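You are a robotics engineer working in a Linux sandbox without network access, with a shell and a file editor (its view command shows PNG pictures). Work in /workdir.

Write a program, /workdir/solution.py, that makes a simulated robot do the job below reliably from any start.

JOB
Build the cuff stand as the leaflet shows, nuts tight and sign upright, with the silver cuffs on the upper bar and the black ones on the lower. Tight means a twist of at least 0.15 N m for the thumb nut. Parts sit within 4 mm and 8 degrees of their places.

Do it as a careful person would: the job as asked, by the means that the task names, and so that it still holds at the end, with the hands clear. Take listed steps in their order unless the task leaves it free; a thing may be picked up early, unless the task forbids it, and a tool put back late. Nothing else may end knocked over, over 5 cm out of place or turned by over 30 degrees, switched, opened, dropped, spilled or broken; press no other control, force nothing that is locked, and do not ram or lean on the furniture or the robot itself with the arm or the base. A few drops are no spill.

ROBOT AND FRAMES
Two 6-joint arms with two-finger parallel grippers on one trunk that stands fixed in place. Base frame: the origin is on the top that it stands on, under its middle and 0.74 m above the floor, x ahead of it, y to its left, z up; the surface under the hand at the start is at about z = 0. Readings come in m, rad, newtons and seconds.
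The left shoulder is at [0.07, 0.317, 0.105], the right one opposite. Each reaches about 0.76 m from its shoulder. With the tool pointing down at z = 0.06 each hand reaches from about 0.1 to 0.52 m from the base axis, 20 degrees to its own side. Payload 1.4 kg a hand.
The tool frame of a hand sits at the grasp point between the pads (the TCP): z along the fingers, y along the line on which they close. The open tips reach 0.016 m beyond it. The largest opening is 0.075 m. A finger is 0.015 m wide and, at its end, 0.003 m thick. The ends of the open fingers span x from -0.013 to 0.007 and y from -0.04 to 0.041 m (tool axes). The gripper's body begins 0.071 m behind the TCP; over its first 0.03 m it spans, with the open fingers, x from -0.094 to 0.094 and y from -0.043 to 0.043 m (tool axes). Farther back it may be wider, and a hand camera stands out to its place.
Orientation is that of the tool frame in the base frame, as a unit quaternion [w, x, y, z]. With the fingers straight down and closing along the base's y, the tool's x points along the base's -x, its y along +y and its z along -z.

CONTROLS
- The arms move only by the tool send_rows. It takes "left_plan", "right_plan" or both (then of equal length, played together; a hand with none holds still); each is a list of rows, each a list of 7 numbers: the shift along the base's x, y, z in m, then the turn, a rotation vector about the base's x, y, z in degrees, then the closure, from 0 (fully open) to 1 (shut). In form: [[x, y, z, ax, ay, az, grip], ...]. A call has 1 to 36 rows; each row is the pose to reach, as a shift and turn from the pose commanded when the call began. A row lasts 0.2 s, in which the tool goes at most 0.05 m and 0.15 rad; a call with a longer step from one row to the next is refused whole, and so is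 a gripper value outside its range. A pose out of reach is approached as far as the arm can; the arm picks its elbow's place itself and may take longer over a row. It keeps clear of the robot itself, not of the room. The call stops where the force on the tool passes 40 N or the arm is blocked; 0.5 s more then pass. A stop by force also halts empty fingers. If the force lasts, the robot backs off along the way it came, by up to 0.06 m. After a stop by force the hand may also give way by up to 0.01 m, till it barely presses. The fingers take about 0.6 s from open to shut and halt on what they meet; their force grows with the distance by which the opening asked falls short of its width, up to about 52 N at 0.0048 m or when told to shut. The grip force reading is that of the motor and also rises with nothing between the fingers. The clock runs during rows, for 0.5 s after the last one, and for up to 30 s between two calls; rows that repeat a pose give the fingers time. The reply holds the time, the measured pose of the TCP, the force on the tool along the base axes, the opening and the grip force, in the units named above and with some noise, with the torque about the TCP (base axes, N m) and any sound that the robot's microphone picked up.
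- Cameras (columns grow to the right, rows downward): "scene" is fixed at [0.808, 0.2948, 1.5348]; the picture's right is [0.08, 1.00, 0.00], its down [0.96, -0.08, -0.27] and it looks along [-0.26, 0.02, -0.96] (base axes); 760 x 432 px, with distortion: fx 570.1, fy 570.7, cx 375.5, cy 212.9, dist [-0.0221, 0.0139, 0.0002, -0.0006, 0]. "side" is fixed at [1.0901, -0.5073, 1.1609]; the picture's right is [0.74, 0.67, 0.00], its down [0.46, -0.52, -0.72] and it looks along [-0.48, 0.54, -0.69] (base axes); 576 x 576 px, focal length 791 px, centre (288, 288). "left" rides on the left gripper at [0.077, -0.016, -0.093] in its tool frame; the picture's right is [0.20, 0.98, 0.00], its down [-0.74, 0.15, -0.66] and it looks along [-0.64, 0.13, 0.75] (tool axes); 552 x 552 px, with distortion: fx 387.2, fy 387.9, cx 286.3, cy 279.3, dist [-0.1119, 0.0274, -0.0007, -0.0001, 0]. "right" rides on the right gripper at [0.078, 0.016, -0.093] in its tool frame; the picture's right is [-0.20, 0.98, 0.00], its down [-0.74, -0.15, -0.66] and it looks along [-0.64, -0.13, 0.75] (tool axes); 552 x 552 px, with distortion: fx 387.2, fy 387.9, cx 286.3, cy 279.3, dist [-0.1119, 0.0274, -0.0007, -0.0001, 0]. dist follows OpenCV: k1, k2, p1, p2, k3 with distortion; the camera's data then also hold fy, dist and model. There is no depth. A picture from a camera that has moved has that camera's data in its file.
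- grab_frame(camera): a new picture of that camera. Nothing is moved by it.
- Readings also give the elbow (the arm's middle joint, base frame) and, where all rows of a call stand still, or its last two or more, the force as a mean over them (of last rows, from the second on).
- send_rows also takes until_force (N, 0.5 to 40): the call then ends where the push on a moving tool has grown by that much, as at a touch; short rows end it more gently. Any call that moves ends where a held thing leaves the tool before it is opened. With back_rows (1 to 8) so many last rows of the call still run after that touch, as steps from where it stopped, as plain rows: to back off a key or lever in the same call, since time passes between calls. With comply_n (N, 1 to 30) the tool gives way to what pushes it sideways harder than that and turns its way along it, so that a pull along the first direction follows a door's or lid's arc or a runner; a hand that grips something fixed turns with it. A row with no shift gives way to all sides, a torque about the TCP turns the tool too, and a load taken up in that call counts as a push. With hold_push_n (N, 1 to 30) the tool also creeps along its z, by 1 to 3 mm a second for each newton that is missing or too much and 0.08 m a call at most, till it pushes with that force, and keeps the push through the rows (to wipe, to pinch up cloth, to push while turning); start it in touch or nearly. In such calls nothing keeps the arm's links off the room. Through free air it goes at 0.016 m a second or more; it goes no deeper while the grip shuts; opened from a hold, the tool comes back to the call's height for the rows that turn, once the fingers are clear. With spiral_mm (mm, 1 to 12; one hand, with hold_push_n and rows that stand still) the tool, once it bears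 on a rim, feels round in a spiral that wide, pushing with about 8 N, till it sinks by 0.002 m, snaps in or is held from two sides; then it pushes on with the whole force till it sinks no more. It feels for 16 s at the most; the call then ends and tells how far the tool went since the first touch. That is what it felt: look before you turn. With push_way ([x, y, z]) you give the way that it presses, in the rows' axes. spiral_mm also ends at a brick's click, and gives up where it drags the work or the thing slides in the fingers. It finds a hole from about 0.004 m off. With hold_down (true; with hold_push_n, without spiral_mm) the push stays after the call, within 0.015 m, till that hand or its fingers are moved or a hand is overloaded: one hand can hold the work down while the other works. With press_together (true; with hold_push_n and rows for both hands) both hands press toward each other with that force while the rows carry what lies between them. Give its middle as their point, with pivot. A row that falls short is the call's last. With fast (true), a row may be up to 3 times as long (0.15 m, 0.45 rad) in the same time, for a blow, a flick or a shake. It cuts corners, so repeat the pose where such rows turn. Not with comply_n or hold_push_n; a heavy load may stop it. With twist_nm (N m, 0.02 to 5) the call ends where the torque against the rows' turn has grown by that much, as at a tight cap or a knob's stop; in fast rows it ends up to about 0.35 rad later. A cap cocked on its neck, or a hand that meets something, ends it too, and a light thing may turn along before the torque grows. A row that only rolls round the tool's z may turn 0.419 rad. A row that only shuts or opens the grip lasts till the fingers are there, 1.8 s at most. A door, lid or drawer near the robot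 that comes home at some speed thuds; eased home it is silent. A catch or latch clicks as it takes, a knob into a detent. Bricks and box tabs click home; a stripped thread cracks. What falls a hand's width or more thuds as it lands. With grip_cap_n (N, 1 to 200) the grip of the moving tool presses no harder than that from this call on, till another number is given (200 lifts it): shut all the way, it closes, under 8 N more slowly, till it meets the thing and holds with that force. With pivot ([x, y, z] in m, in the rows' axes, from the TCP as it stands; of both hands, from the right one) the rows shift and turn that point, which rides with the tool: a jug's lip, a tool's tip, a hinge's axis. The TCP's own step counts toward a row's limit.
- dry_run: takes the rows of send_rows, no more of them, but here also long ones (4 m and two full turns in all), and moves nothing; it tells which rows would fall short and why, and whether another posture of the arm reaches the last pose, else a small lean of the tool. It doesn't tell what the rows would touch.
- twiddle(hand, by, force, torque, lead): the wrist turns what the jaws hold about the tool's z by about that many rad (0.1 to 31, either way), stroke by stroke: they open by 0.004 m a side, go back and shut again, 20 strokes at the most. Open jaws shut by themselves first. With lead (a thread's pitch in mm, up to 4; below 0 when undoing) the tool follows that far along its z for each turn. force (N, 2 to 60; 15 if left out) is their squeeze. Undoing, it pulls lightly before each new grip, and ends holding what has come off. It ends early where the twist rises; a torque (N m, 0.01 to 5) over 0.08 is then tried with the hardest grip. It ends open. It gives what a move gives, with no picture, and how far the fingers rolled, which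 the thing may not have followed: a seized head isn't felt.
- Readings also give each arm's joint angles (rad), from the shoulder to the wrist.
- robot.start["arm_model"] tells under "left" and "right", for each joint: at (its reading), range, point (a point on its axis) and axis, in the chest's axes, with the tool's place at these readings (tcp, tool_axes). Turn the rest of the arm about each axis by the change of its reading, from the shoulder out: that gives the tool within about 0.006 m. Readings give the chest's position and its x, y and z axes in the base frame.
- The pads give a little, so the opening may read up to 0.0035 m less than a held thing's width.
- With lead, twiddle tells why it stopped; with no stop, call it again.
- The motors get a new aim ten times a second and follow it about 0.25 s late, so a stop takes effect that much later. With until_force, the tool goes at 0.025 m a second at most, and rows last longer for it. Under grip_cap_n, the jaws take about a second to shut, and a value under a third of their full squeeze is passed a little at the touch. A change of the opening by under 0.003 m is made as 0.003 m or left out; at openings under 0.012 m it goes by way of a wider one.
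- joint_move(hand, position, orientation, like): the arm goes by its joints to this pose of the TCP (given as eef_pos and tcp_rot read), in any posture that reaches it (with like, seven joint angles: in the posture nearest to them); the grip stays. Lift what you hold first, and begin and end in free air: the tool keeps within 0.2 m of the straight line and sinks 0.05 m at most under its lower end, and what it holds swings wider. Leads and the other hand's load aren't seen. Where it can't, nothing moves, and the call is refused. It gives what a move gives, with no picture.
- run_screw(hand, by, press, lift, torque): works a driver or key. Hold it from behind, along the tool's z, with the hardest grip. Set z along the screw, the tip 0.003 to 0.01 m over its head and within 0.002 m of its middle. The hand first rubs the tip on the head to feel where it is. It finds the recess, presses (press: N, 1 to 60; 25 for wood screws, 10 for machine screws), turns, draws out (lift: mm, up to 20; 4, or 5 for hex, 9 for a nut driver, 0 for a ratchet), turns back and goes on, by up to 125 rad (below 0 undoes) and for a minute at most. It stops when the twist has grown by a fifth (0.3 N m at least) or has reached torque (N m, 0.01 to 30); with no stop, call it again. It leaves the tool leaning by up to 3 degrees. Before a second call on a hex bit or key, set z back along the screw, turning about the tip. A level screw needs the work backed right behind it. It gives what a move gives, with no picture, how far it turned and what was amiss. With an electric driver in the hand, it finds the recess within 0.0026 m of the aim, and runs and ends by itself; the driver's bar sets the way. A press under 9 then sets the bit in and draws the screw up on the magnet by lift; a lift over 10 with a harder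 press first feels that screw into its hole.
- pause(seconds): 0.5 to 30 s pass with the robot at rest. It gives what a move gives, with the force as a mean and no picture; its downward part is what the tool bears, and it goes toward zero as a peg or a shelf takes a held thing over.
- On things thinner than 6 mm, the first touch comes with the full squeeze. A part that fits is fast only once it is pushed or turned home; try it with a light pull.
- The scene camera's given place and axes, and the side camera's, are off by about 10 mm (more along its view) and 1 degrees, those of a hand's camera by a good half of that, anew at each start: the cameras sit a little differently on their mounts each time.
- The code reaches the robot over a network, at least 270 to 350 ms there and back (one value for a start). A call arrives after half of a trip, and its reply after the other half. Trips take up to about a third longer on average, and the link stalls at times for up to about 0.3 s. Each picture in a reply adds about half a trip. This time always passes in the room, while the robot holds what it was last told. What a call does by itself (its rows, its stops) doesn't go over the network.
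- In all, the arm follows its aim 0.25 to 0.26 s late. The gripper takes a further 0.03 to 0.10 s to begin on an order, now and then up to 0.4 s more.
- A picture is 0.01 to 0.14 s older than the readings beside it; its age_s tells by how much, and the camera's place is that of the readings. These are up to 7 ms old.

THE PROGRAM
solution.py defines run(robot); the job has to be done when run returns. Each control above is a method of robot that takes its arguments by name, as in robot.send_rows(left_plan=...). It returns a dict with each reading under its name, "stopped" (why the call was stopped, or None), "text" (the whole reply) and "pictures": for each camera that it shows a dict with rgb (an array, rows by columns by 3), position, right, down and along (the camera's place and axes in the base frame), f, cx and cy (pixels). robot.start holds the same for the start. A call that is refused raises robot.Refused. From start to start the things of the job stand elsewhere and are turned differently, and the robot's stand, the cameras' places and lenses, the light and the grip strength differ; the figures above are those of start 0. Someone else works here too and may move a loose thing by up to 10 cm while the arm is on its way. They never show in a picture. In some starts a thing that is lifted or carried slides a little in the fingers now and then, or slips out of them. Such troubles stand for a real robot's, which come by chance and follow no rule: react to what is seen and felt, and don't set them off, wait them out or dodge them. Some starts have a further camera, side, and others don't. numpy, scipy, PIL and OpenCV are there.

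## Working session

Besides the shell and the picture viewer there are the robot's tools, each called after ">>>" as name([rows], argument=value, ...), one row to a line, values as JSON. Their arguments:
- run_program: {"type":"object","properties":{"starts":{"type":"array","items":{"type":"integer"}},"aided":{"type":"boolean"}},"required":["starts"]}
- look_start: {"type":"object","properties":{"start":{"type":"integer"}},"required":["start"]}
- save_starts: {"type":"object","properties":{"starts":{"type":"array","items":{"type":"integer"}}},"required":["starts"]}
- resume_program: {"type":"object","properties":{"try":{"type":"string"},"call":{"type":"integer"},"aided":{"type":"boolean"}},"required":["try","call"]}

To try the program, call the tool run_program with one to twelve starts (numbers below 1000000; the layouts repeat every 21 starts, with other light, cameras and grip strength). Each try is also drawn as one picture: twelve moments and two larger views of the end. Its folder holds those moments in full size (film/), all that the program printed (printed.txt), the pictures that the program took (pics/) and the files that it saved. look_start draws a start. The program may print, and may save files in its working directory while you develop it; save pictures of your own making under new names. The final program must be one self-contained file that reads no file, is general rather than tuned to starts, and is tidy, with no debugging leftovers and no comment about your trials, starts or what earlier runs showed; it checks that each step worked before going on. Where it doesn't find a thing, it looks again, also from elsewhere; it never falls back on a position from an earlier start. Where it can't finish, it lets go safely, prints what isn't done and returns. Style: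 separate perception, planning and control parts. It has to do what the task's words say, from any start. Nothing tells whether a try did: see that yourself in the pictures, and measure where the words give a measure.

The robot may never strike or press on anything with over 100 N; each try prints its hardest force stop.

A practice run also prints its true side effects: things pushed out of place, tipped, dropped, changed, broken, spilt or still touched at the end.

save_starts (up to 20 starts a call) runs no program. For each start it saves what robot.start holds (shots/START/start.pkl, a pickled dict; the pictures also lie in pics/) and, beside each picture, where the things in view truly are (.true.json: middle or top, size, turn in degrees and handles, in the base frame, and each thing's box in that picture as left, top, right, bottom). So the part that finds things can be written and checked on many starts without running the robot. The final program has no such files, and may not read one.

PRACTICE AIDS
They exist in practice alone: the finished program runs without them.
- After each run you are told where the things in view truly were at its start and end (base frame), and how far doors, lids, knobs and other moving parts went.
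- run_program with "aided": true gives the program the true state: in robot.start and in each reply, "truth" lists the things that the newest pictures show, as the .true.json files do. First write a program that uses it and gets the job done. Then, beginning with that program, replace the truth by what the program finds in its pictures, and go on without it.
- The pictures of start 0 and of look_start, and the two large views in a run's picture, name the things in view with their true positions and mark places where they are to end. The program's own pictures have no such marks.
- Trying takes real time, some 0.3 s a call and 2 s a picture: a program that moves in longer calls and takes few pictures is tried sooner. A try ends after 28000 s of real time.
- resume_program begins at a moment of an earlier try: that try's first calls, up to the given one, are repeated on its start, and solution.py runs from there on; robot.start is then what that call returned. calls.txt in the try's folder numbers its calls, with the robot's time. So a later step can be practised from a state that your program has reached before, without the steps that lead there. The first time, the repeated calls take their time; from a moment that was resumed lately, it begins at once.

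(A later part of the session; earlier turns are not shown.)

```bash
cd /workdir; cat src/f_planning.py
```

```text
from e3_finding import *  # dev


# ----------------------------------------------------------------------------------------------
# Planning: what is in the way, how to hold a part, where to look from, and how to get there
# ----------------------------------------------------------------------------------------------

Grasp = namedtuple('Grasp', 'T width opening cost')
Plan = namedtuple('Plan', 'cost grasp way')
NO_PLAN = Plan(np.inf, None, None)
JOINT_REACH = np.array([0.45, 0.45, 0.35, 0.25, 0.2, 0.13])
BACK_OFF, LIFT, LET_GO, STROKE_STEP = 0.045, 0.035, 0.009, 6 * DEG
HOLE_OPENING, HOLE_GRIP = 0.069, (TALL_Y - SHORT_Y - HOLE) * MM
OVER_THINGS = 0.085


class Room:
    """The things that the arm has to keep clear of. A lenient room is for checking a move that is under way."""

    def __init__(self, belief, placed, lenient=False):
        self.belief, self.arm, self.stand, self.placed = belief, belief.arm, belief.stand, placed
        self.least = (0.0, -1.5 * MM, 1 * MM) if lenient else (2 * DEG, 0.7 * MM, 4 * MM)
        self.solids = [(solid, inverse(T), carry(T, solid.corners).min(0), carry(T, solid.corners).max(0))
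                       for shape, T in placed for solid in shape.solids]

    def plus(self, placed):
        return Room(self.belief, self.placed + placed)

    def gaps(self, centres, radii, horizon=0.04):
        """For each set of balls, its least distance from anything, the table included."""
        low, high = (centres - radii[:, None]).min(1) - horizon, (centres + radii[:, None]).max(1) + horizon
        gaps = np.minimum(low[:, 2] + horizon, horizon)
        for solid, back, least, most in self.solids:
            near = ((low < most) & (high > least)).all(1)
            if near.any():
                gaps[near] = np.minimum(gaps[near], (solid.distance(carry(back, centres[near])) - radii).min(1))
        return gaps

    def side_gaps(self, kind, poses):
        """For a part lying at each pose, its least distance from the things around it."""
        raised = Room(self.belief, [(shape, shift(z=1) @ T) for shape, T in self.placed if shape is not BOARD.shape])
        return raised.gaps(carry(shift(z=1) @ poses, kind.balls[:, :3]), kind.balls[:, 3])

    def clearances(self, postures, openings, held=None):
        """How far the fingers, and how far all the rest, are from touching anything; and how high the hand is."""
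        tools = self.stand @ self.arm.forward(postures)
        links, thick = self.arm.link_balls(postures)
        links = carry(self.stand, links)
        riders = PALM_BALLS if held is None else np.vstack([PALM_BALLS, held])
        centres, fingers = carry(tools, riders[:, :3]), carry(tools, opened_fingers(openings))
        outer = slice(len(PALM_BALLS) - 3, None)
        own = np.linalg.norm(centres[:, outer, None] - links[:, None, :14], axis=-1) - riders[outer, 3:] - thick[:14]
        rest = np.min([self.gaps(centres, riders[:, 3]), self.gaps(links[:, 3:], thick[3:]), own.min((1, 2)) + 0.01,
                       self.arm.own_gap(postures - self.belief.errors[0]) - 3 * MM], axis=0)
        height = np.minimum((centres[..., 2] - riders[:, 3]).min(1), fingers[..., 2].min(1))
        return self.gaps(fingers, FINGER_BALLS[:, 3]), rest, height

    def postures(self, tools):
        return self.arm.backward(inverse(self.stand) @ tools)

    def joint_strain(self, moves):
        """For each row of tool poses, a cost of coming near the joints' ends."""
        room = self.arm.room(self.postures(moves)).min(-1)
        return np.where(room > self.least[0], 2 * np.exp(-np.abs(room) / (5 * DEG)), np.inf)

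    def space_strain(self, moves, openings):
        """For each row of tool poses, a cost of coming near things."""
        count, length = moves.shape[:2]
        gaps = self.clearances(self.postures(moves).reshape(-1, 6), np.repeat(openings, length))
        fingers, rest, _ = (gap.reshape(count, length).min(1) for gap in gaps)
        strain = 2 * np.exp(-np.maximum(fingers, 0) / (2 * MM)) + 4 * np.exp(-np.maximum(rest, 0) / (6 * MM))
        return np.where((fingers > self.least[1]) & (rest > self.least[2]), strain, np.inf)

    def hides(self, point, eyes):
        """For each eye, whether something stands between it and the point."""
        line = point + (eyes - point)[:, None] * np.linspace(0.25, 0.9, 14)[:, None]
        return self.gaps(line, np.zeros(14)) < 0.006


def cheapest(floors, extra, enough=12, batch=60):
    """Costs floors + extra(indices), worked out only for the likeliest candidates; else infinite."""
    costs = np.full(len(floors), np.inf)
    order = np.argsort(floors)[:min(np.isfinite(floors).sum(), 4000)]
    for first in range(0, len(order), batch):
        chosen = order[first:first + batch]
        if (costs <= floors[chosen[0]] + (first > 500) * 10).sum() >= enough:
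            break
        costs[chosen] = floors[chosen] + extra(chosen)
    return costs


def best_of(plans):
    """The cheapest of some pairs of a plan and the part that it is for."""
    return min(plans, key=lambda pair: pair[0].cost, default=(NO_PLAN, None))


def taking(tools):
    """The poses on the way to each grasp and up from it."""
    return np.stack([tools @ shift(z=-BACK_OFF), tools @ shift(z=-BACK_OFF / 2), tools @ shift(z=-0.01), tools,
                     shift(z=LIFT) @ tools], axis=-3)


def leaving(way, grasps):
    """The poses that bring a part along its way with each grasp, and the hand back from its end."""
    tools = np.array(way) @ grasps[..., None, :, :]
    return np.concatenate([tools, tools[..., -1:, :, :] @ shifts(z=[-12, -35])], axis=-3)


def view_strain(kind, grasps):
    """For each grasp, a cost of the part's lower end being at the picture's edge, or the part close to the lens."""
    eyes = grasps @ CAMERA_MOUNT
    rays = unit(kind.shape.corners[:, 2].min() * Z - eyes[:, :3, 3])
    aside = np.arccos((rays * eyes[:, :3, 2]).sum(1))
    return (np.maximum(aside - 26 * DEG, 0) / (8 * DEG)) ** 2 + 5 * np.exp(-kind.shape.distance(eyes[:, :3, 3]) / 0.025)


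def laying_strain(kind, grasps, openings, lyings):
    """For each grasp, the cost of the best of the lyings in which the hand comes from above and clears the table."""
    balls = np.concatenate([opened_fingers(openings), np.tile(PALM_BALLS[:, :3], (len(grasps), 1, 1))], axis=1)
    balls, radii = carry(grasps, balls), np.r_[FINGER_BALLS[:, 3], PALM_BALLS[:, 3] + 5 * MM]
    costs = np.full(len(grasps), np.inf)
    for lying, penalty in lyings:
        for up in np.unique(np.round([(lying @ twin)[2] for twin in kind.twins], 5), axis=0):
            clear = ((balls @ up[:3] + up[3] - radii).min(1) > 1.5 * MM) & (grasps[:, :3, 2] @ up[:3] < -0.3)
            costs[clear] = np.minimum(costs[clear], penalty)
    return costs


def imagined(base):
    """For each step on a base at that pose: its ways, and the shapes that stand by then."""
    places, built = {'base': base}, [(BASE.shape, base)]
    for step in LEAFLET:
        way = places[step.seat] @ step.way
        yield step, [way @ twin for twin in step.kind.twins], built
        places[step.name], built = way[-1], built + [(step.kind.shape, way[-1])]


class Router:
    """Grows a tree of postures from each end till the two meet. Near the ends it needs less margin and height."""
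    RAISED = np.array([0, -0.35, 1.35, 0.9, np.pi / 2, 0])

    def __init__(self, room, start, goal, opening, held, margin, height):
        self.room, self.ends, self.opening, self.held = room, np.array([start, goal]), opening, held
        self.margins, self.slopes = np.array([margin, height]), np.array([7.5 * margin, 0.4])
        self.end_gaps = np.minimum(self.gaps(self.ends), self.margins) - [1 * MM, 8 * MM]

    def gaps(self, postures):
        fingers, rest, height = self.room.clearances(postures, np.full(len(postures), self.opening), self.held)
        return np.c_[np.minimum(fingers, rest), height]

    def advance(self, a, b):
        """How far one gets going straight from a to b: b itself, a posture on the way, or None."""
        postures = np.linspace(a, b, int(np.abs(b - a) @ JOINT_REACH / 0.012) + 2)
        away = np.linalg.norm((postures[:, None] - self.ends) * JOINT_REACH, axis=2, keepdims=True)
        needed = np.minimum(self.margins, (self.end_gaps + self.slopes * away).min(1))
        for first in range(0, len(postures), 24):
            blocked = np.flatnonzero((self.gaps(postures[first:first + 24]) < needed[first:first + 24]).any(1))
            if len(blocked):
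                return postures[first + blocked[0] - 2] if first + blocked[0] > 3 else None
        return b

    def guess(self, random, end, width):
        """A posture to try: the end's pose backed off and lifted, or one between the ends and raised."""
        while True:
            if random.random() < 0.35:
                T = self.room.arm.forward(end) @ shift(z=-0.1 * random.random())
                posture = self.room.arm.backward(shift(z=0.12 * random.random()) @ T)
            else:
                posture = end + random.choice([0, 0.25, 0.5]) * (self.ends.sum(0) - 2 * end)
                posture = posture + random.random() * (self.RAISED - posture) * [0, 1, 1, 1, 0.6, 0.3]
            posture = posture + random.standard_normal(6) * random.random() * width / JOINT_REACH
            if self.room.arm.room(posture) > 4 * DEG:
                return posture

    def escape(self, random, end):
        """Small steps from a cramped end, each to where there is more room and the arm is more nearly raised."""
        path = [end]
        while len(path) < 25:
            steps = path[-1] + np.vstack([np.zeros(6), 0.012 * unit(random.standard_normal((150, 6))) / JOINT_REACH])
            gaps, to_go = self.gaps(steps)[:, 0], np.linalg.norm(((steps - self.RAISED) * JOINT_REACH)[:, 1:], axis=1)
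            best = np.argmax(gaps - 0.4 * to_go + 0.1 * np.minimum(self.room.arm.room(steps) - 5 * DEG, 0))
            if best == 0 or gaps[0] > 0.039:
                break
            path.append(steps[best])

    def search(self, random, tries):
        trees = [[[end]] for end in self.ends]

        def grow(tree, aim):
            path = min(tree, key=lambda path: np.linalg.norm((path[-1] - aim) * JOINT_REACH))
            reached = self.advance(path[-1], aim)
            if reached is not None:
                tree.append([*path, reached])
            return reached

        if grow(trees[0], trees[1][0][0]) is trees[1][0][0]:
            return self.ends[1:]
        for k in range(tries):
            reached = grow(trees[k % 2], self.guess(random, self.ends[k % 2], 0.02 + 0.1 * k / tries))
            if reached is not None and grow(trees[1 - k % 2], reached) is reached:
                return self.shortened(trees[0][-1] + trees[1][-1][-2::-1])
        return None

    def shortened(self, path):
        kept = [0]
        while kept[-1] < len(path) - 1:
            here = kept[-1]
            kept.append(next((k for k in range(len(path) - 1, here + 1, -1)
                              if self.advance(path[here], path[k]) is path[k]), here + 1))
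        return np.array(path)[kept[1:]]


class Planner:
    def __init__(self, belief):
        self.belief, self.arm = belief, belief.arm
        self.random = np.random.default_rng(1)
        self.pools = {}

    def margin(self):
        """The clearance to keep on the way, which is wider as long as the arm's errors are unknown."""
        belief = self.belief
        doubt = belief.spot_doubt(belief.hand, belief.base) if belief.base.state == SURE else 1.0
        return min(0.018 + 1.5 * doubt, 0.039)

    def room(self, *leave_out, lenient=False):
        belief = self.belief
        placed = [(body.kind.shape, belief.where(body)) for body in belief.things()
                  if body.parent is not belief.hand and body not in leave_out]
        return Room(belief, belief.fixtures() + placed, lenient)

    def pool(self, kind, rough=False):
        """Many grasps of a part in which only the pads come near it."""
        if (kind, rough) not in self.pools:
            tools, widths, costs = kind.grasps(self.random, 12000 if rough else 6000, rough)
            openings = np.minimum(widths + self.random.choice([9, 14, 20], len(widths)) * MM, FULL_OPENING)
            fingers = kind.shape.distance(carry(tools, opened_fingers(widths + 4 * MM))) - FINGER_BALLS[:, 3]
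            palm = (kind.shape.distance(carry(tools, PALM_BALLS[:, :3])) - PALM_BALLS[:, 3]).min(1)
            costs = costs + 4 * np.exp(-np.abs(palm) / (4 * MM)) + 2 * np.exp(-(openings - widths) / (6 * MM))
            good = (fingers.min(1) > 1 * MM) & (palm > 3 * MM)
            if kind.rest is not None:
                costs = costs + laying_strain(kind, tools, openings, kind.lyings()[:None if rough else 1])
            costs = costs + view_strain(kind, tools) * (0.3 if rough else 1)
            good &= np.isfinite(costs)
            self.pools[kind, rough] = Grasp(tools[good], widths[good], openings[good], costs[good])
        return self.pools[kind, rough]

    def transfer(self, kind, start, ways, room):
        """The best plan to take a part at start and bring it along one of the ways."""
        pool, ways = self.pool(kind), np.array(ways)
        takes = taking(start @ pool.T)
        usable = np.flatnonzero(np.isfinite(room.joint_strain(takes)))
        usable = self.random.permutation(usable)[:20000 // len(ways)]
        leaves = np.array([leaving(way, pool.T[usable]) for way in ways])
        floors = pool.cost[usable] + room.joint_strain(takes[usable]) + room.joint_strain(leaves)

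        def extra(chosen):
            way, k = np.unravel_index(chosen, floors.shape)
            strain = room.space_strain(takes[usable[k]], pool.opening[usable[k]])
            go = np.isfinite(strain)
            if go.any():
                strain[go] += room.space_strain(leaves[way[go], k[go]], pool.width[usable[k[go]]] + LET_GO)
                strain[go] += 2 * room.hides(start[:3, 3], (takes[usable[k[go]], 0] @ CAMERA_MOUNT)[:, :3, 3])
            return strain

        costs = cheapest(floors.ravel(), extra, 3)
        if not np.isfinite(costs).any():
            return NO_PLAN
        way, k = np.unravel_index(costs.argmin(), floors.shape)
        return Plan(costs.min(), Grasp(*(field[usable[k]] for field in pool)), ways[way])

    def can_take(self, body, grasp):
        room, moves = self.room(body, lenient=True), taking(self.belief.where(body) @ grasp.T)[None]
        return np.isfinite(room.joint_strain(moves)[0]) and np.isfinite(room.space_strain(moves, [grasp.opening])[0])

    def way_for(self, body, ways):
        """The best of the ways for the part as it sits in the fingers."""
        room, moves = self.room(lenient=True), np.array([leaving(way, inverse(body.T)) for way in ways])
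        openings = np.full(len(moves), min(self.belief.opening + LET_GO, FULL_OPENING))
        costs = cheapest(room.joint_strain(moves), lambda k: room.space_strain(moves[k], openings[k]), 1)
< truncated lines 281-297 >
...in()])
        return best

    def lay_down(self, body, grasp):
        """A way to a free place for the part in the fingers."""
        room = self.room(lenient=True)
        plan = self.way_down(body.kind, grasp._replace(T=inverse(body.T)), self.free_rests(body.kind, room), room)
        if not plan.grasp:
            raise Trouble(f'there is no free place for the {body.name}')
        return plan.way

    def rescue(self, body, later):
        """A plan that brings a part which is hard to get at to a place that is free in the later room."""
        pool, rests = self.pool(body.kind, rough=True), self.free_rests(body.kind, later, 120)
        indices, costs = self.best_grasps(pool, taking(body.T @ pool.T)[None], pool.opening, self.room(body), 60)
        plans = [self.way_down(body.kind, Grasp(*(field[k] for field in pool)), rests, later) for k in indices[::3]]
        return min((plan._replace(cost=plan.cost + cost) for plan, cost in zip(plans, costs[::3])),
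                   key=lambda plan: plan.cost, default=NO_PLAN)

    def best_grasps(self, pool, moves, openings, room, count=40):
        """The pool's indices that serve best for one of the stacks of moves, and their costs."""
        floors = pool.cost + room.joint_strain(moves)
        floors = floors + self.random.random(floors.shape)
        flat, openings = moves.reshape(-1, *moves.shape[2:]), np.tile(openings, len(moves))
        costs = cheapest(floors.ravel(), lambda k: room.space_strain(flat[k], openings[k]), 2 * count)
        costs = costs.reshape(floors.shape).min(0)
        best = np.argsort(costs)[:min(count, np.isfinite(costs).sum())]
        return best, costs[best]

    def free_rests(self, kind, room, count=250):
        """Poses in which a part could lie on a free, handy place of the board."""
        board, tries = self.belief.board.T, 25 * count
        spots = board @ shifts(self.random.uniform(-400, 400, tries), self.random.uniform(-150, 150, tries))
        rests = spots @ turns(Z, self.random.uniform(-np.pi, np.pi, tries)) @ kind.rest
        corners = carry(inverse(board) @ rests, kind.shape.corners)
        reach = np.linalg.norm(rests[:, :2, 3] - self.arm.foot[:2], axis=1)
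        rests = rests[(np.abs(corners[..., :2]) < [0.405, 0.155]).all((1, 2)) & (reach > 0.17) & (reach < 0.46)]
        gaps = np.minimum(room.side_gaps(kind, rests), 0.035)
        return rests[np.argsort(-gaps, kind='stable')[:min(count, (gaps > 0.018).sum())]]

    def from_rest(self, kind, indices, costs):
        """For these grasps of the pool, the twins with which they come from above at a part that lies."""
        twins = np.array(kind.twins)
        which, twin = np.nonzero((kind.rest @ twins @ self.pool(kind).T[indices, None])[..., 2, 2] < -0.5)
        keep = self.random.permutation(len(which))[:120]
        return indices[which[keep]], twins[twin[keep]], costs[which[keep]]

    def regrasp(self, kind, start, ways, room, later):
        """A plan that lays a part down where, in the later room, it can be taken anew for one of the ways."""
        pool, rests = self.pool(kind), self.free_rests(kind, later)
        ways = np.array(ways)[self.random.permutation(len(ways))[:6]]
        sides = [self.from_rest(kind, *self.best_grasps(pool, moves, openings, around, 80)) for moves, openings, around in (
            (taking(start @ pool.T)[None], pool.opening, room),
            (np.array([leaving(way, pool.T) for way in ways]), pool.width + LET_GO, later))]
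        best = NO_PLAN
        if not (len(rests) and all(len(indices) for indices, _, _ in sides)):
            return best
        moves = [taking(rests[:, None] @ twins @ pool.T[indices]) for indices, twins, _ in sides]
        floors = [costs + room.joint_strain(move) for (_, _, costs), move in zip(sides, moves)]
        for k in np.argsort(floors[0].min(1) + floors[1].min(1))[:40]:
            first, last = (cheapest(floor[k], lambda i: around.space_strain(move[k, i], pool.opening[indices[i]]), 1, 20)
                           for (indices, _, _), move, floor, around in zip(sides, moves, floors, (room, later)))
            if first.min() + last.min() < best.cost:
                index, twin, _ = (field[first.argmin()] for field in sides[0])
                way = np.array([shift(z=LIFT) @ rests[k] @ twin, rests[k] @ twin])
                best = Plan(first.min() + last.min(), Grasp(*(field[index] for field in pool)), way)
        return best

    def take_strain(self, body, room):
        """How hard it is to pick up a part, going by its tenth best grasp."""
        pool = self.pool(body.kind)
        costs = self.best_grasps(pool, taking(body.T @ pool.T)[None], pool.opening, room, 10)[1]
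        return costs[-1] if len(costs) == 10 else np.inf

    def stand_strain(self, base):
        """Builds the stand in thought on a base at that pose: how hard the hardest steps would be."""
        bare = self.room(*(body for body in self.belief.things() if body.kind not in (BOARD, HOLDER)))
        costs = []
        for step, ways, built in imagined(base):
            if step.kind not in (SIGN, NUT):
                pool = self.pool(step.kind)
                moves = np.array([leaving(way, pool.T) for way in ways])
                found = self.best_grasps(pool, moves, pool.width + LET_GO, bare.plus(built), 20)[1]
                costs.append(found[-1] if len(found) == 20 else 10)
        return np.linalg.norm(costs)

    def handy(self, base):
        """Whether the stand can be built with ease on a base at that pose."""
        out = base[:3, 3] - self.belief.foot.T[:3, 3]
        skew = abs(wrap(heading(base[:3, 1]) - heading(out)))
        return (0.215 < np.hypot(*out[:2]) < 0.375 and -60 * DEG < heading(out) < 40 * DEG
                and 15 * DEG < skew < 73 * DEG and self.stand_strain(base) < 10)

    def base_move(self, count=6000):
        """A plan that brings the base to a handy place, slot toward the arm."""
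        belief, random = self.belief, self.random
        start, board = belief.base.T, belief.board.T
        room, foot = self.room(belief.base), belief.foot.T[:3, 3]
        bearing, reach = random.uniform(-55, 35, count) * DEG, random.uniform(0.23, 0.36, count)
        skew = random.choice([-1, 1], count) * random.uniform(20, 68, count) * DEG
        goals = turns(Z, bearing + skew - np.pi / 2)
        goals[:, :3, 3] = np.c_[foot[:2] + reach[:, None] * np.c_[np.cos(bearing), np.sin(bearing)],
                                np.full(count, BOARD_TOP + BASE_HEIGHT)]
        over = (np.abs(carry(inverse(board) @ goals, BASE.shape.corners)[..., :2]) - [0.42, 0.17]).max((1, 2))
        gaps = room.side_gaps(BASE, goals)
        costs = (((np.abs(skew) - 48 * DEG) / (18 * DEG)) ** 2 + ((reach - 0.3) / 0.05) ** 2 + np.maximum(over, 0) / 0.02
                 + np.linalg.norm(goals[:, :2, 3] - start[:2, 3], axis=1) / 0.15 + 3 * np.exp(-np.abs(gaps) / 0.015))
        order = [k for k in np.argsort(costs) if gaps[k] > 0.008 and over[k] < 0.04]
        plans = []
        for k in order[:400]:
            if any(apart(goals[k], plan.way[-1])[0] < 0.03 and apart(goals[k], plan.way[-1])[1] < 0.2 for plan in plans):
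                continue
            plan = self.base_carry(start, goals[k], room)
            if plan.grasp:
                plans.append(plan._replace(cost=plan.cost + costs[k] + self.stand_strain(goals[k])))
                if len(plans) == 4:
                    break
        return min(plans, key=lambda plan: plan.cost, default=NO_PLAN)

    def base_carry(self, start, goal, room):
        """The lowest way for the base, held with a fingertip in each of its holes."""
        best, shares = NO_PLAN, np.linspace(0, 1, 17)
        twist = wrap(heading(goal[:3, 0]) - heading(start[:3, 0]))
        for angle in (twist, twist - np.copysign(2 * np.pi, twist)):
            path = turns(Z, heading(start[:3, 0]) + shares * angle)
            path[:, :3, 3] = goal[:3, 3] + (1 - shares[:, None]) * (start[:3, 3] - goal[:3, 3]) * [1, 1, 0]
            for grasp, shallow in BASE.hole_grasps:
                for lift in (0.015, 0.03, 0.065, 0.08):
                    way = np.array([start, *(shift(z=lift) @ path), goal])
                    tools = np.array([shift(z=0.03) @ start, *way, shift(z=0.03) @ goal])[None] @ grasp
                    cost = room.joint_strain(tools)[0] + lift / 0.03 + shallow
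                    if cost < best.cost and room.gaps(carry(way[1:-1], BASE.balls[:, :3]), BASE.balls[:, 3]).min() > 0.01:
                        cost += room.space_strain(tools, [HOLE_OPENING])[0]
                        if cost < best.cost:
                            best = Plan(cost, Grasp(grasp, HOLE_GRIP, HOLE_OPENING, 0), way)
        return best

    def base_drag(self):
        """A plan that drags the base a little toward the middle of the arm's reach, shut fingertips in one hole."""
        start, room, best = self.belief.base.T, self.room(self.belief.base), NO_PLAN
        for bearing, length in itertools.product(np.arange(-180, 180, 15) * DEG, (0.03, 0.045, 0.06)):
            way = shifts(*np.outer([np.cos(bearing), np.sin(bearing), 0], np.linspace(0, length, 4) / MM)) @ start
            gap = room.side_gaps(BASE, way[1:]).min()
            reach = np.linalg.norm((way[-1] - self.belief.foot.T)[:2, 3])
            for hook in BASE.hooks if gap > 0.006 else []:
                tools = np.array([shift(z=0.03) @ start, *way])[None] @ hook
                cost = abs(reach - 0.27) / 0.01 + 4 * np.exp(-gap / 0.01) + room.joint_strain(tools)[0]
                if cost < best.cost:
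                    cost += room.space_strain(tools, [0.0])[0]
                    best = Plan(cost, Grasp(hook, 0, 0, 0), way) if cost < best.cost else best
        if not best.grasp:
            raise Trouble('there is no way to move the base')
        return best

    def nut_stroke(self, nut):
        """The widest clockwise swing of the tool about a nut's centre, and where to come in and out."""
        post, best = nut.parent, []
        bar = self.belief.where(post) @ shift(z=(post.kind.body + BAR_WIDTH / 2) * MM)
        room = self.room(nut).plus([(BAR.shape, bar @ turn(Z, angle * DEG)) for angle in (-9, 5)])
        heights = post.kind.body + BAR_WIDTH + NUT_HEIGHT / 2 + np.array([1, THREAD])
        centres = shifts(*(carry(self.belief.where(post), heights[:, None] * Z * MM) / MM).T)
        swing = turns(Z, np.arange(2 * np.pi, -2 * np.pi, -STROKE_STEP))
        for tilt in (0, 15, 25, 32, 38, 44):
            tools = swing @ shift(z=0.0047) @ turn(Y, (180 - tilt) * DEG) @ shift(x=0.0003, z=-0.01)
            moves = centres @ tools[:, None]
            good = room.joint_strain(moves) < 1
            good[good] = room.space_strain(moves[good], np.full(good.sum(), 0.036)) < 2.5
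            ends = np.flatnonzero(np.diff(np.r_[0, good, 0])).reshape(-1, 2)
            for first, last in ends:
                if min(last - first, 24) > len(best) + 2:
                    spare = max(last - first - 24, 0) // 2
                    best = tools[first + spare:last - spare]
        if len(best) < 5:
            raise Trouble('no room to turn the nut')
        return best, room.joint_strain(centres @ best[:, None] @ shift(z=-0.03)).argmin()

    def viewpoint(self, point, near, distance, target=None, held=None, along=0.25 * Z, count=900):
        """A posture close to near in which the hand camera sees the point past the fingertips.

        The view keeps to the line along, the more so the longer that vector is."""
        random, room = self.random, self.room()
        tools = (turns(Z, random.uniform(-np.pi, np.pi, count)) @ turns(Y, random.uniform(-70, 15, count) * DEG)
                 @ turn(Y, np.pi))
        rays = unit(np.c_[random.uniform(-0.1, 0.15, count), random.uniform(-0.42, -0.22, count), np.ones(count)])
        ranges = distance * random.uniform(0.9, 1.5, count)
        seen = carry(self.belief.camera.T, rays * ranges[:, None])
        tools[:, :3, 3] = point - np.einsum('nij,nj->ni', tools[:, :3, :3], seen)
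        postures, eyes = room.postures(tools), (tools @ self.belief.camera.T)[:, :3, 3]
        floors = (room.joint_strain(tools[:, None]) + 2 * ranges / distance - 8 * np.abs(unit(eyes - point) @ along)
                  + 5 * np.linalg.norm((np.nan_to_num(postures) - near) * JOINT_REACH, axis=1))
        others, margin = self.room(target), self.margin()

        def extra(k):
            fingers, rest, height = room.clearances(postures[k], np.full(len(k), self.belief.opening), held)
            clear = (np.minimum(fingers, rest) > margin) & (height > OVER_THINGS + margin / 2)
            return np.where(clear, 3.0 * others.hides(point, eyes[k]), np.inf)

        costs = cheapest(floors, extra, 1)
        if not np.isfinite(costs).any():
            raise Trouble('there is no place to look from')
        return postures[costs.argmin()]

    def beside(self, T, body, seat):
        """A free pose to the side of T, from which the camera sees the seat that the held body hides at T; else T."""
        belief, room, across, best = self.belief, self.room(), unit(T[:3, 1] * [1, 1, 0]), (0.0, T)
        points = carry(belief.where(seat), seat.kind.shape.points[::10])
        eye = (inverse(body.T) @ CAMERA_MOUNT)[:3, 3]
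        for aside, lift in itertools.product((0.045, -0.045, 0.06, -0.06, 0.075, -0.075), (0, 0.012)):
            line = shifts(*np.outer(aside * across + lift * Z, np.linspace(1, 0, 6)) / MM) @ T
            if np.isfinite(room.joint_strain(line[None])[0]):
                gaps = np.minimum(*room.clearances(room.postures(line), np.full(6, belief.opening), body.balls)[:2])
                hidden = body.kind.shape.blocks(carry(inverse(line[0] @ body.T), points), eye, 0).mean()
                merit = min(gaps[0], 0.02) / 0.02 + min(1 - hidden, 0.7) - abs(aside)
                if gaps.min() > 0.003 and gaps[0] > 0.005 and merit > best[0]:
                    best = merit, line[0]
        return best[1]

    def route(self, start, goal, opening, held=None):
        """Postures that lead from start to goal: high up and well clear of everything, where there is room."""
        room, wide = self.room(), self.margin()
        router = Router(room, start, goal, opening, held, wide, OVER_THINGS)
        corners = router.search(self.random, 100)
        if corners is not None:
            return corners
        out, into = (router.escape(self.random, end) for end in (start, goal))
        for margin, height, tries in ((wide, OVER_THINGS, 100), (0.7 * wide, 0, 200), (0.4 * wide, 0, 400)):
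            corners = Router(room, out[-1], into[-1], opening, held, margin, height).search(self.random, tries)
            if corners is not None:
                return Router(room, start, goal, opening, held, 0.75 * wide, height).shortened(
                    [*out, *corners[:-1], *into[::-1]])
        raise Trouble('there is no free way for the arm')
```

```bash
cd /workdir; sed -n 278,299p src/f_planning.py; cat dev/sim.py; sed -n 1579,1666p runs/043_start52/log.txt | cut -c1-150 | grep -v -E "fingers|File|^    [a-z(]|\^\^" | head -40
```

```text
        room, moves = self.room(lenient=True), np.array([leaving(way, inverse(body.T)) for way in ways])
        openings = np.full(len(moves), min(self.belief.opening + LET_GO, FULL_OPENING))
        costs = cheapest(room.joint_strain(moves), lambda k: room.space_strain(moves[k], openings[k]), 1)
        if not np.isfinite(costs).any():
            raise Trouble(f'there is no way for the {body.name} as it sits in the fingers')
        return ways[costs.argmin()]

    def way_down(self, kind, grasp, rests, room):
        """The best plan to lay a part down at one of the rests: level, or else as little askew as the grasp allows."""
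        best, twins = NO_PLAN, np.array(kind.twins)
        opening = np.array([min(grasp.width + LET_GO, FULL_OPENING)])
        for lying, penalty in kind.lyings():
            upright = twins[np.argsort((lying @ twins @ grasp.T)[:, 2, 2])[:2]]
            ends = (rests[:, None] @ inverse(kind.rest) @ lying @ upright).reshape(-1, 4, 4)
            if len(ends) and penalty < best.cost and (lying @ upright[0] @ grasp.T)[2, 2] < -0.2:
                moves = taking(ends @ grasp.T)
                costs = penalty + cheapest(room.joint_strain(moves),
                                           lambda k: room.space_strain(moves[k], opening.repeat(len(k))), 1)
                if costs.min() < best.cost:
                    best = Plan(costs.min(), grasp, np.array([shift(z=LIFT), pose()]) @ ends[costs.argmin()])
        return best

"""dev only: runs the real job code without physics or pictures, to test the planning. python3 dev/sim.py [-v] layouts..."""
import os; os.environ['OMP_NUM_THREADS']=os.environ['OPENBLAS_NUM_THREADS']='1'
from aid import *
import g_control; g_control.VERBOSE=False
from i_job import *
from p1 import layout,fill
from truth import start
import traceback,io,contextlib
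POOLS={}
def make(s,jitter=0):
    class R: pass
    r=R(); r.start=start(s%21); job=Job(r); b=job.belief; h=job.hand; job.planner.pools=POOLS
    rnd=np.random.default_rng(s); b.errors*=0; fill(b,s%21)
    if s>=21:
        job.planner.random=rnd; b.errors[0]=rnd.standard_normal(6)*b.OFFSET_DOUBT; b.foot.T=b.foot.T@shift(*rnd.standard_normal(2)*.006)
        for x in rnd.permutation([x for x in b.stock if x.kind not in(HOLDER,BASE)])[:2]:
            for _ in range(50):
                T=shift(*rnd.uniform(-.07,.07,2))@x.T; c=carry(inverse(b.board.T)@T,x.kind.shape.corners)
                if job.planner.room(x).side_gaps(x.kind,T[None])[0]>.005 and (np.abs(c[:,:2])<[.42,.17]).all(): x.T=T; break
    b.P*=1e-4
    for x in b.stock: x.state=SIGHTED
    job.t=0; job.pics=0; job.drag=None
    def play(readings,opening=None,push=0.,midway=False):
        q=np.array(readings); job.t+=.2*len(q)+.9
        if (np.minimum(q-b.arm.limits[:,0],b.arm.limits[:,1]-q)<0).any(): raise Trouble('JOINT LIMIT')
        if (b.arm.own_gap(q)<0).any(): raise Trouble('SELF')
        if opening is not None:
            h.asked_opening=opening
            b.opening=opening if opening>0 else job.width
        h.target=b.posture=q[-1]; tight=[x for x in b.things() if x.kind is NUT and x.parent not in(None,b.hand) and apart(b.where(x),h.T)[0]<.03]
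        tz=.5 if tight and tight[0].T[2,3]<(tight[0].parent.kind.body+52.2)*MM else .08
        h.reply={'left_torque':[0,0,tz],'time':job.t}
    h.play=play; job.width=.02
    class E:
        def snap(s): job.pics+=1
        def see_fingers(s): pass
        def share_in_view(s,x): return 1.
        def see(s,x,*a,**k): b.P*=1e-4; return True
        see_lying=recognise=see
    job.eyes=E(); job.scout.notice_moves=lambda:None; job.scout.search=lambda *a:None
    grab,cb,sd,db=job.grab,job.carry_base,job.screw_down,job.drag_base
    def grab2(body,grasp): job.width=grasp.width-.001; grab(body,grasp)
    def cb2(plan): job.width=plan.grasp.width; print('carry',plan.cost); cb(plan)
    def db2(plan): job.width=0; print('carry-drag',plan.cost); db(plan._replace(way=[plan.way[0],plan.way[-1]@pose(-.02*unit((inverse(plan.way[-1])@plan.way[0])[:3,3])*-1)]))
    def sd2(*a): job.width=.023; sd(*a)
    job.grab,job.carry_base,job.screw_down,job.drag_base=grab2,cb2,sd2,db2
    return job
if __name__=='__main__':
  V='-v' in sys.argv
  for s in [int(a) for a in sys.argv[1:] if a!='-v']:
    job=make(s); b=job.belief; t0=time.time(); out=io.StringIO(); res='OK'
    with contextlib.redirect_stdout(out):
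        for name,f in job.steps()[:-1]+[('out',job.withdraw)]:
            print('@'+name.replace(' ','_'))
            if not job.attempt(name,f): res='FAIL'; break
    if V: print(out.getvalue())
    W=b.base.T; v=W[:3,3]-b.arm.foot; L=out.getvalue().split('\n')
    log=' '.join(l if not l[-1].isdigit() else ' '.join(l.split()[:-1])+' %.1f'%float(l.split()[-1]) for l in L if l.startswith(('@','direct','detour','aside','carry'))).replace('direct ','').replace('detour ','/')
    for a in('@finding_the_parts ','@placing_the_base ','@making_room ',' @out'): log=log.replace(a,'')
    print(s,res,'| r %.2f brg %.0f rel %.0f'%(np.linalg.norm(v[:2]),heading(v)/DEG,wrap(heading(W[:3,1])-heading(v))/DEG),'%.0fs cpu %.0fs |'%(job.t,time.time()-t0),log,[l[20:60] for l in L if l.startswith('a_geometry.Trouble')] or '',flush=True)
==== STEP upper nut
direct inf
detour inf
detour rescue 8.967074297149285
     > 22 rows t 1448.3 trail [ 1.  -0.   0.8] [-0.  -0.1 -0.2  0.  -0.3  0.1] F [0.8, -0.9, 1.9] T [0.01, 0.01, 0.01] w 0.0443 0.1 head pan, tilt: [0
    PIC 714
      see nut False share 0.10 n 60 off [ 0.2  0.7 -0.5 -0.   0.1  0.1] sd [ 2.9  3.3  0.9  1.9  0.7 13.9]
upper nut: the nut is not where it was
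Traceback (most recent call last):
a_geometry.Trouble: the nut is not where it was
     > 8 rows t 1452.7 trail [-0.3 -0.3 -0.6] [ 0.1  0.1  0.   0.1  0.2 -0.3] F [1.7, 0.9, -1.4] T [0.01, 0.05, -0.05] w 0.0443 0.0 head pan, tilt: [0
    PIC 716
      see (stance [0. 0. 0.]) None share 0.08 n 84 off [39.1 -7.3 31.4  3.  -0.4 -0.6] 
      see (stance [90.  0.  0.]) None share 0.81 n 10 off [48.8 31.4 -5.9 -5.8 11.8 -0.6] 
      see (stance [88. 24. 24.]) None share 0.64 n 29 off [50.7 24.3 30.9  0.1  0.7 -1.4] 
      see (stance [81. 47. 47.]) None share 0.97 n 15 off [ 23.4  29.9  75.2   0.2 -16.3  -1.7] 
      see (stance [69. 69. 69.]) None share 0.00 n 0 off [0. 0. 0. 0. 0. 0.] 
      see (stance [52. 91. 91.]) None share 0.28 n 27 off [-31.6  62.7  45.4  -3.4   6.8   0.1] 
      see (stance [ 30. 110. 110.]) None share 0.62 n 17 off [-52.   30.9  28.   10.1  -1.8   0.6] 
      see (tight) None share 0.97 n 15 off [ 20.3  30.2  80.4   0.6 -15.3  -1.6] 
      see nut False share 0.98 n 13 off [ 28.7  29.3  65.8   0.3 -16.9  -2.9] sd [ 7.4 11.6 10.9  4.3 14.   3. ]
     > 3 rows t 1457.0 trail [ 0.3 -0.5 -0.5] [ 0.1  0.3 -0.3  0.3  0.1 -0.1] F [-3.2, -2.8, -2.2] T [0.02, -0.05, -0.06] w 0.0443 0.0 head pan, tilt:
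    PIC 718
      see (stance [0. 0. 0.]) None share 0.64 n 54 off [59.2 -4.9 31.9 -6.5 10.8 -0.5] 
      see (stance [90.  0.  0.]) None share 0.00 n 0 off [0. 0. 0. 0. 0. 0.] 
      see (stance [88. 24. 24.]) None share 0.52 n 22 off [ 63.1  28.2  77.4   3.5 -33.5  -3.1] 
      see (stance [81. 47. 47.]) None share 0.97 n 13 off [ 28.4  27.8  87.5  -0.2 -16.8  -2. ] 
      see (stance [69. 69. 69.]) None share 0.00 n 102 off [-0.2  1.   0.5  0.  -0.1 -0. ] 
      see (stance [52. 91. 91.]) None share 0.00 n 102 off [-0.3  1.   0.1  0.  -0.1  0. ] 
      see (stance [ 30. 110. 110.]) None share 0.00 n 102 off [-0.4 -0.9  0.6 -0.  -0.   0. ] 
      see (tight) None share 0.96 n 13 off [ 24.3  28.2  94.9  -0.  -17.   -1.4] 
      see nut False share 0.27 n 94 off [ 69.   21.1   1.7  15.5 -52.9   2.1] sd [ 7.4 11.6 10.9  4.3 14.   3. ]
     > 27 rows t 1466.1 trail [ 1.2 -0.2  1.7] [ 0.1 -0.1 -0.3 -0.1  0.4  0.5] F [0.5, -0.1, 1.6] T [0.02, -0.04, 0.01] w 0.0443 0.1 head pan, tilt: [
    PIC 720
      find nut 0.17 [0.11 0.71] 0
      find nut 0.08 [0.23 0.3 ] 0
      find nut 0.01 [ 0.15 -0.16] 0
      find nut 0.00 [0.34 0.19] 0
     > 29 rows t 1474.4 trail [-0.2  1.3  1.5] [-0.1 -0.3  0.  -0.3  0.1  0.2] F [-1.7, -1.4, 0.4] T [0.04, 0.05, 0.04] w 0.0443 0.1 head pan, tilt: [
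    PIC 723
```

```bash
cd /workdir; grep -h SURVEY runs/043_*/log.txt runs/037*/log.txt | cut -c1-330; grep -n "see nut" runs/043_start52/log.txt | head -8 | cut -c1-140;  sed -n 566,621p runs/043_start52/log.txt | cut -c1-120 | grep -E "aside|nut"
```

```text
SURVEY board [-17   2   0] 0 | sign [26 18 -9] 23 | base [-17  -5   0] 0 | bar [-15  -5   0] 0 | bar [-14  -5   0] 1 | tall [-19  -5   0] 0 | short [-19  -5   0] 0 | black [-15  -4   0] 0 | black [-15  -5   0] 2 | silver [-15  -5   0] 0 | silver [-20  -1   0] 0 | holder [37 17 -7] 20 | nut [-15  -4   0] 1 | nut [-55 104   0] 74
SURVEY board [ 26 -15   0] 0 | sign [ 33 -27 -17] 21 | base [ 25 -15   0] 2 | bar [ 12 -17   0] 2 | bar [ 15 -14   0] 2 | tall [ 31 -15   0] 2 | short [ 32 -19   0] 2 | black [ 12 -20   0] 1 | black [ 11 -22   0] 2 | silver [ 20 -21   0] 2 | silver [ 37 -23   0] 3 | holder [ 24 -26 -15] 22 | nut [ 25 -25   0] 1 | nut [ 34 -27   
SURVEY board [-6 -4  0] 0 | sign [-7 -2 -1] 1 | base [-7 -2  0] 0 | bar [-8 -3  0] 0 | bar [-7 -2  0] 0 | tall [-4 -2  0] 0 | short [-5 -4  0] 0 | black [-5 -2  0] 1 | black [-7 -3  0] 1 | silver [-4 -7  0] 0 | silver [-6 -5  0] 0 | holder [-6 -2  0] 0 | nut [-7 -2  0] 3 | nut [-8 -1  0] 1
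SURVEY board [-4 -1  0] 0 | sign [-3 -3  0] 0 | base [-3  0  0] 0 | bar [-3  0  0] 0 | bar [-3 -1  0] 0 | tall [-1 -5  0] 0 | short [-3 -5  0] 0 | black [-5  0  0] 0 | black [-3  0  0] 4 | silver [-4 -2  0] 2 | silver [-3 -4  0] 1 | holder [-3 -3  0] 0 | nut [-3 -5  0] 3 | nut [-4 -3  0] 1
SURVEY board [-4  6  0] 0 | sign [-6  5  0] 1 | base [-6  4  0] 1 | bar [-3  3  0] 0 | bar [-1  5  0] 1 | tall [-7  2  0] 1 | short [-7  2  0] 0 | black [-5  7  0] 0 | black [-2  7  0] 1 | silver [-10   6   2] 4 | silver [-7  6  0] 0 | holder [-6  5  0] 0 | nut [-9  5  0] 3 | nut [-7  5  0] 0
SURVEY board [-6 -4  0] 0 | sign [-6 -3  0] 2 | base [-5 -3  0] 0 | bar [-6 -4  0] 0 | bar [-5 -4  4] 14 | tall [-7 -2  0] 0 | short [-4 -4  0] 0 | black [-7 -4  0] 3 | black [-8 -2  0] 2 | silver [38 55  0] 7 | silver [-7 -5  0] 2 | holder [-5 -3  0] 0 | nut [-6 -5  0] 4 | nut [-6 -6  0] 4
SURVEY board [ -6 -11   0] 0 | sign [-5 -7  0] 0 | base [-3 -4  0] 0 | bar [-5 -5  0] 0 | bar [-5 -4  0] 0 | tall [ -3 -10   0] 0 | short [-4 -9  0] 0 | black [-6 -3  0] 0 | black [-4 -5  0] 0 | silver [-4 -7  0] 1 | silver [ -3 -10   0] 1 | holder [-5 -7  0] 0 | nut [-5 -6  2] 5 | nut [-4 -8  0] 7
SURVEY board [ 8 -3  0] 0 | sign [ 8 -2  0] 1 | base [ 7 -2  0] 0 | bar [ 9 -2  0] 0 | bar [10 -1  0] 0 | tall [ 9 -3  0] 0 | short [10 -4  0] 0 | black [6 0 1] 2 | black [9 1 0] 0 | silver [ 8 -2  0] 1 | silver [ 8 -3  0] 0 | holder [ 8 -3  0] 0 | nut [ 8 -3  0] 3 | nut [ 8 -3  0] 2
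SURVEY board [-9 -6  0] 1 | sign [-10  -4   0] 1 | base [-9 -4  0] 0 | bar [-9 -4  0] 0 | bar [-9 -5  1] 1 | tall [-9 -6  0] 1 | short [-10  -5   0] 0 | black [-11  -2   0] 5 | black [-8 -2  0] 1 | silver [-12  -4   0] 1 | silver [-9 -3  0] 1 | holder [-10  -3   0] 1 | nut [-10  -2   2] 16 | nut [-9 -3  0] 0
SURVEY board [-1  0  0] 1 | sign [ 0 -1  0] 1 | base [0 0 0] 1 | bar [-3  3  0] 1 | bar [-4  0  0] 1 | tall [ 2 -2  0] 1 | short [ 2 -4  0] 1 | black [-5 -3  0] 1 | black [-9  1  0] 4 | silver [-2 -5  0] 1 | silver [ 7 -5  0] 1 | holder [ 0 -1  0] 1 | nut [-3 -2  0] 3 | nut [-3 -2  0] 7
SURVEY board [-4  1  0] 0 | sign [-3  1  0] 1 | base [-4  1  0] 0 | bar [-2 -1  0] 0 | bar [-2 -2  0] 0 | tall [-4  0  0] 0 | short [-3  0  0] 0 | black [-5  1  0] 1 | black [-5  2  1] 3 | silver [-8  2  0] 0 | silver [-5 -1  0] 1 | holder [-3  1  0] 0 | nut [-3  1  0] 6 | nut [-3  1  0] 5
SURVEY board [-17  -1   0] 0 | sign [-18   2   0] 3 | base [-17   0   0] 0 | bar [-15   2   0] 0 | bar [-13   2   0] 1 | tall [-17  -1   0] 1 | short [-18  -2   0] 0 | black [-14   4   0] 1 | black [-16   3   0] 1 | silver [-21  -4   0] 0 | silver [-18  -3   0] 1 | holder [-17   1   0] 0 | nut [-16   2   0] 5 | nut [-16   1   0]
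SURVEY board [-4 -4  0] 0 | sign [-3 -5  0] 0 | base [-3 -1  0] 0 | bar [-4 -1  0] 0 | bar [-5 -2  2] 3 | tall [ 0 -5  0] 0 | short [ 0 -6  0] 0 | black [-5 -2  0] 0 | black [-4 -4  0] 0 | silver [-1 -7  0] 0 | silver [-2 -8  0] 1 | holder [-3 -4  0] 0 | nut [-6 -2  0] 2 | nut [-8 -3  0] 3
86:      see nut True share 0.84 n 100 off [10.2 -2.4  2.5 -0.3 -0.2  0.4] sd [6.7 5.2 1.6 0.4 0.4 1. ]
135:      see nut True share 0.99 n 40 off [ -8.8  -4.1  -0.9 -16.4   0.4  -0.1] sd [8.8 1.2 7.6 0.4 0.7 0.4]
1456:      see nut True share 0.94 n 102 off [-0.6  0.3 -0.1  0.1 -0.1 -0. ] sd [0.8 0.6 0.6 0.3 0.3 0.3]
1462:      see nut True share 0.99 n 72 off [ 0.3  0.1  0.5 -0.1 -0.5 -0. ] sd [0.9 0.5 0.8 0.9 0.7 1. ]
1467:      see nut True share 0.89 n 72 off [ 0.1  0.1  0.1  0.  -0.3 -0. ] sd [0.7 0.4 0.4 0.7 0.6 0.9]
1472:      see nut True share 0.86 n 72 off [ 0.1  0.   0.   0.1 -0.2 -0. ] sd [0.6 0.4 0.4 0.6 0.5 0.9]
1480:      see nut True share 0.80 n 71 off [ 0.2  0.  -0.  -0.1 -0.   0. ] sd [0.6 0.4 0.4 0.5 0.5 0.9]
1490:      see nut True share 0.94 n 102 off [-0.6 -0.4 -0.9  0.6 -0.2 -0. ] sd [0.6 0.6 0.9 1.  1.  0.8]
aside nut inf inf
aside silver cuff inf 4.111139910656989
```

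```bash
cd /workdir; sed -n 60,233p src/a_geometry.py
```

```text
    v = np.array([R[2, 1] - R[1, 2], R[0, 2] - R[2, 0], R[1, 0] - R[0, 1]]) / 2
    sine, cosine = np.linalg.norm(v), (np.trace(R) - 1) / 2
    if cosine < -0.9:
        return Rotation.from_matrix(R).as_rotvec()
    return v * (np.arctan2(sine, cosine) / sine if sine > 1e-9 else 1.0)


def nudged(T, motion):
    return T @ pose(motion[:3], cv2.Rodrigues(np.array(motion[3:6], float))[0])


def motion_between(A, B):
    """The small motion m for which nudged(A, m) is B."""
    D = inverse(A) @ B
    return np.r_[D[:3, 3], rotation_vector(D[:3, :3])]


def blend(A, B, share):
    return nudged(A, share * motion_between(A, B))


def apart(A, B):
    """Distance and angle between two poses."""
    m = motion_between(A, B)
    return np.linalg.norm(m[:3]), np.linalg.norm(m[3:])


def heading(v):
    return np.arctan2(v[1], v[0])


def lean(T):
    """Angle between a pose's z and the vertical."""
    return np.arccos(np.clip(T[2, 2], -1, 1))


def spread(shifts, turns):
    """Covariance of a small motion from its standard deviations in mm and degrees."""
    return np.diag(np.r_[np.broadcast_to(shifts, 3) * MM, np.broadcast_to(turns, 3) * DEG] ** 2)


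class Solid:
    """A convex piece, with its face planes and its edges."""

    def __init__(self, corners, round_about=None):
        self.corners, self.round_about = np.asarray(corners, float), round_about
        hull = ConvexHull(self.corners)
        _, first = np.unique(np.round(hull.equations * [1, 1, 1, 10], 4) + 0.0, axis=0, return_index=True)
        self.planes = hull.equations[first]
        self.centre = (self.corners.min(0) + self.corners.max(0)) / 2
        self.half = np.ptp(self.corners, axis=0) / 2
        self.radius = np.linalg.norm(self.corners - self.centre, axis=1).max()
        self.edges = []
        for i, (facet, neighbours) in enumerate(zip(hull.simplices, hull.neighbors)):
            for k, j in enumerate(neighbours):
                a, b = hull.equations[i, :3], hull.equations[j, :3]
                if i < j and a @ b < 0.9999:
                    self.edges.append((*self.corners[np.delete(facet, k)], a, b))

    def distance(self, points):
        """Distance from the box or cylinder around the piece; negative inside."""
        off = np.abs(points - self.centre)
        if self.round_about is None:
            beyond = off - self.half
        else:
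            i, j, k = np.roll([0, 1, 2], -self.round_about)
            beyond = np.stack([off[..., i] - self.half[i], np.hypot(off[..., j], off[..., k]) - self.half[j]], -1)
        return np.linalg.norm(np.maximum(beyond, 0), axis=-1) + np.minimum(beyond.max(-1), 0)

    def blocks(self, points, eye, margin):
        """Whether the sight lines from the points to the eye pass through the piece."""
        start = points @ self.planes[:, :3].T + self.planes[:, 3] - margin
        slope = self.planes[:, :3] @ eye + self.planes[:, 3] - margin - start
        cross = -start / np.where(np.abs(slope) < 1e-12, 1e-12, slope)
        enter = np.where(slope < 0, cross, 0).max(1)
        leave = np.where(slope >= 0, cross, 1).min(1)
        return enter < leave


def box(xs, ys, zs, rounding=0.0):
    """A box from its ranges in mm; a single number is a width about zero."""
    ranges = [(-r / 2, r / 2) if np.isscalar(r) else r for r in (xs, ys, zs)]
    corners = np.array(list(itertools.product(*ranges)), float)
    if rounding:
        signs = np.array(list(itertools.product((-1, 1), repeat=3)))
        insets = [order for inset in ((0, 0.732, 0.732), (0.268, 0.268, 0.732)) for order in itertools.permutations(inset)]
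        corners = np.vstack([corners - rounding * signs * inset for inset in sorted(set(insets))])
    return Solid(corners * MM)


def prism(sides, levels, axis=2):
    """A regular prism or cone from (place along the axis, width across flats) pairs in mm."""
    angles = (np.arange(sides) + 0.5) * 2 * np.pi / sides
    grow = 0.5 / np.cos(np.pi / sides) if sides == 4 else 0.5
    corners = [(grow * w * np.cos(a), grow * w * np.sin(a), h) for h, w in levels for a in angles]
    return Solid(np.roll(np.array(corners), axis - 2, axis=1) * MM, axis if sides > 4 else None)


def outline(corners, normal, closed=True):
    """Edges drawn on a face, such as the rim of a hole, from corners in mm."""
    corners, normal = np.array(corners, float) * MM, np.array(normal, float)
    pairs = zip(corners, np.roll(corners, -1, 0)) if closed else zip(corners, corners[1:])
    return [(a, b, normal, normal) for a, b in pairs]


def rectangle(x, y, width, depth, z, up=1):
    corners = [(x + i * width / 2, y + j * depth / 2, z) for i, j in ((-1, -1), (1, -1), (1, 1), (-1, 1))]
    return outline(corners, up * Z)


def circle(diameter, z, up=1):
    angles = np.arange(16) * np.pi / 8
    return outline([(diameter / 2 * np.cos(a), diameter / 2 * np.sin(a), z) for a in angles], up * Z)


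class Shape:
    """Convex pieces, with points along their edges that are matched to pictures."""
    roughness = 1.0

    def __init__(self, solids, marks=(), spacing=2.0, edges=None, bare=False, swell=0.15):
        self.solids, self.bare, self.swell = list(solids), bare, swell * MM
        edges = [e for s in self.solids for e in s.edges] if edges is None else edges
        rows = []
        for a, b, left, right in [*edges, *marks]:
            length = np.linalg.norm(b - a)
            count = max(1, round(length / (spacing * MM)))
            for share in (np.arange(count) + 0.5) / count:
                rows.append(np.r_[a + share * (b - a), (b - a) / length, left, right])
        self.points, self.tangents, self.left, self.right = np.split(np.array(rows), 4, axis=1)
        bend = (self.left * self.right).sum(1)
        self.sharp = (bend < 0.85) | (bend > 0.99999)
        self.corners = np.vstack([s.corners for s in self.solids])
        self.radius = np.linalg.norm(self.corners, axis=1).max()

    def distance(self, points):
        return np.min([s.distance(points) for s in self.solids], axis=0)

    def blocks(self, points, eye, margin):
        hidden = np.zeros(len(points), bool)
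        rays = unit(points - eye)
        for solid in self.solids:
            near = np.linalg.norm(np.cross(rays, solid.centre - eye), axis=1) < solid.radius + 2 * abs(margin)
            if near.any():
                hidden[near] |= solid.blocks(points[near], eye, margin)
        return hidden

    def seen_from(self, eye):
        """Indices of the edge points that show from there."""
        rays = unit(eye - self.points)
        left, right = (rays * self.left).sum(1), (rays * self.right).sum(1)
        shown = np.flatnonzero(np.where(self.sharp, np.maximum(left, right) > 0.03, left * right < 0))
        if self.bare:
            return shown
        starts = self.points[shown] + rays[shown] * 0.6 * MM
        return shown[~self.blocks(starts, eye, -0.05 * MM)]


class Ring(Shape):
    """An open ring of beads about x, gap down. Only its outline is matched; else it counts as a cylinder."""
    roughness = 1.6

    def __init__(self, length, width, bore, gap):
        angles = np.linspace(gap - np.pi, np.pi - gap, 19)
        self.ways = np.c_[0 * angles, np.sin(angles), np.cos(angles)]
        self.wall = Shape(Solid([(x * X + across * way) / 2 * MM for x in (-length, length) for across in (bore, width)
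                                 for way in pair]) for pair in zip(self.ways, self.ways[1:]))
        edges = [edge for plate in self.wall.solids for edge in plate.edges]
        super().__init__([prism(24, [(-length / 2, width), (length / 2, width)], 0)], edges=edges, spacing=3, swell=0.4)

    def seen_from(self, eye):
        rays = unit(self.points - eye)
        aside = unit(np.cross(rays, self.tangents)) * 0.15 * MM
        left, right = (self.wall.blocks(self.points + 0.1 * rays + k * aside, eye, 0) for k in (-1, 1))
        return np.flatnonzero(left != right)
```

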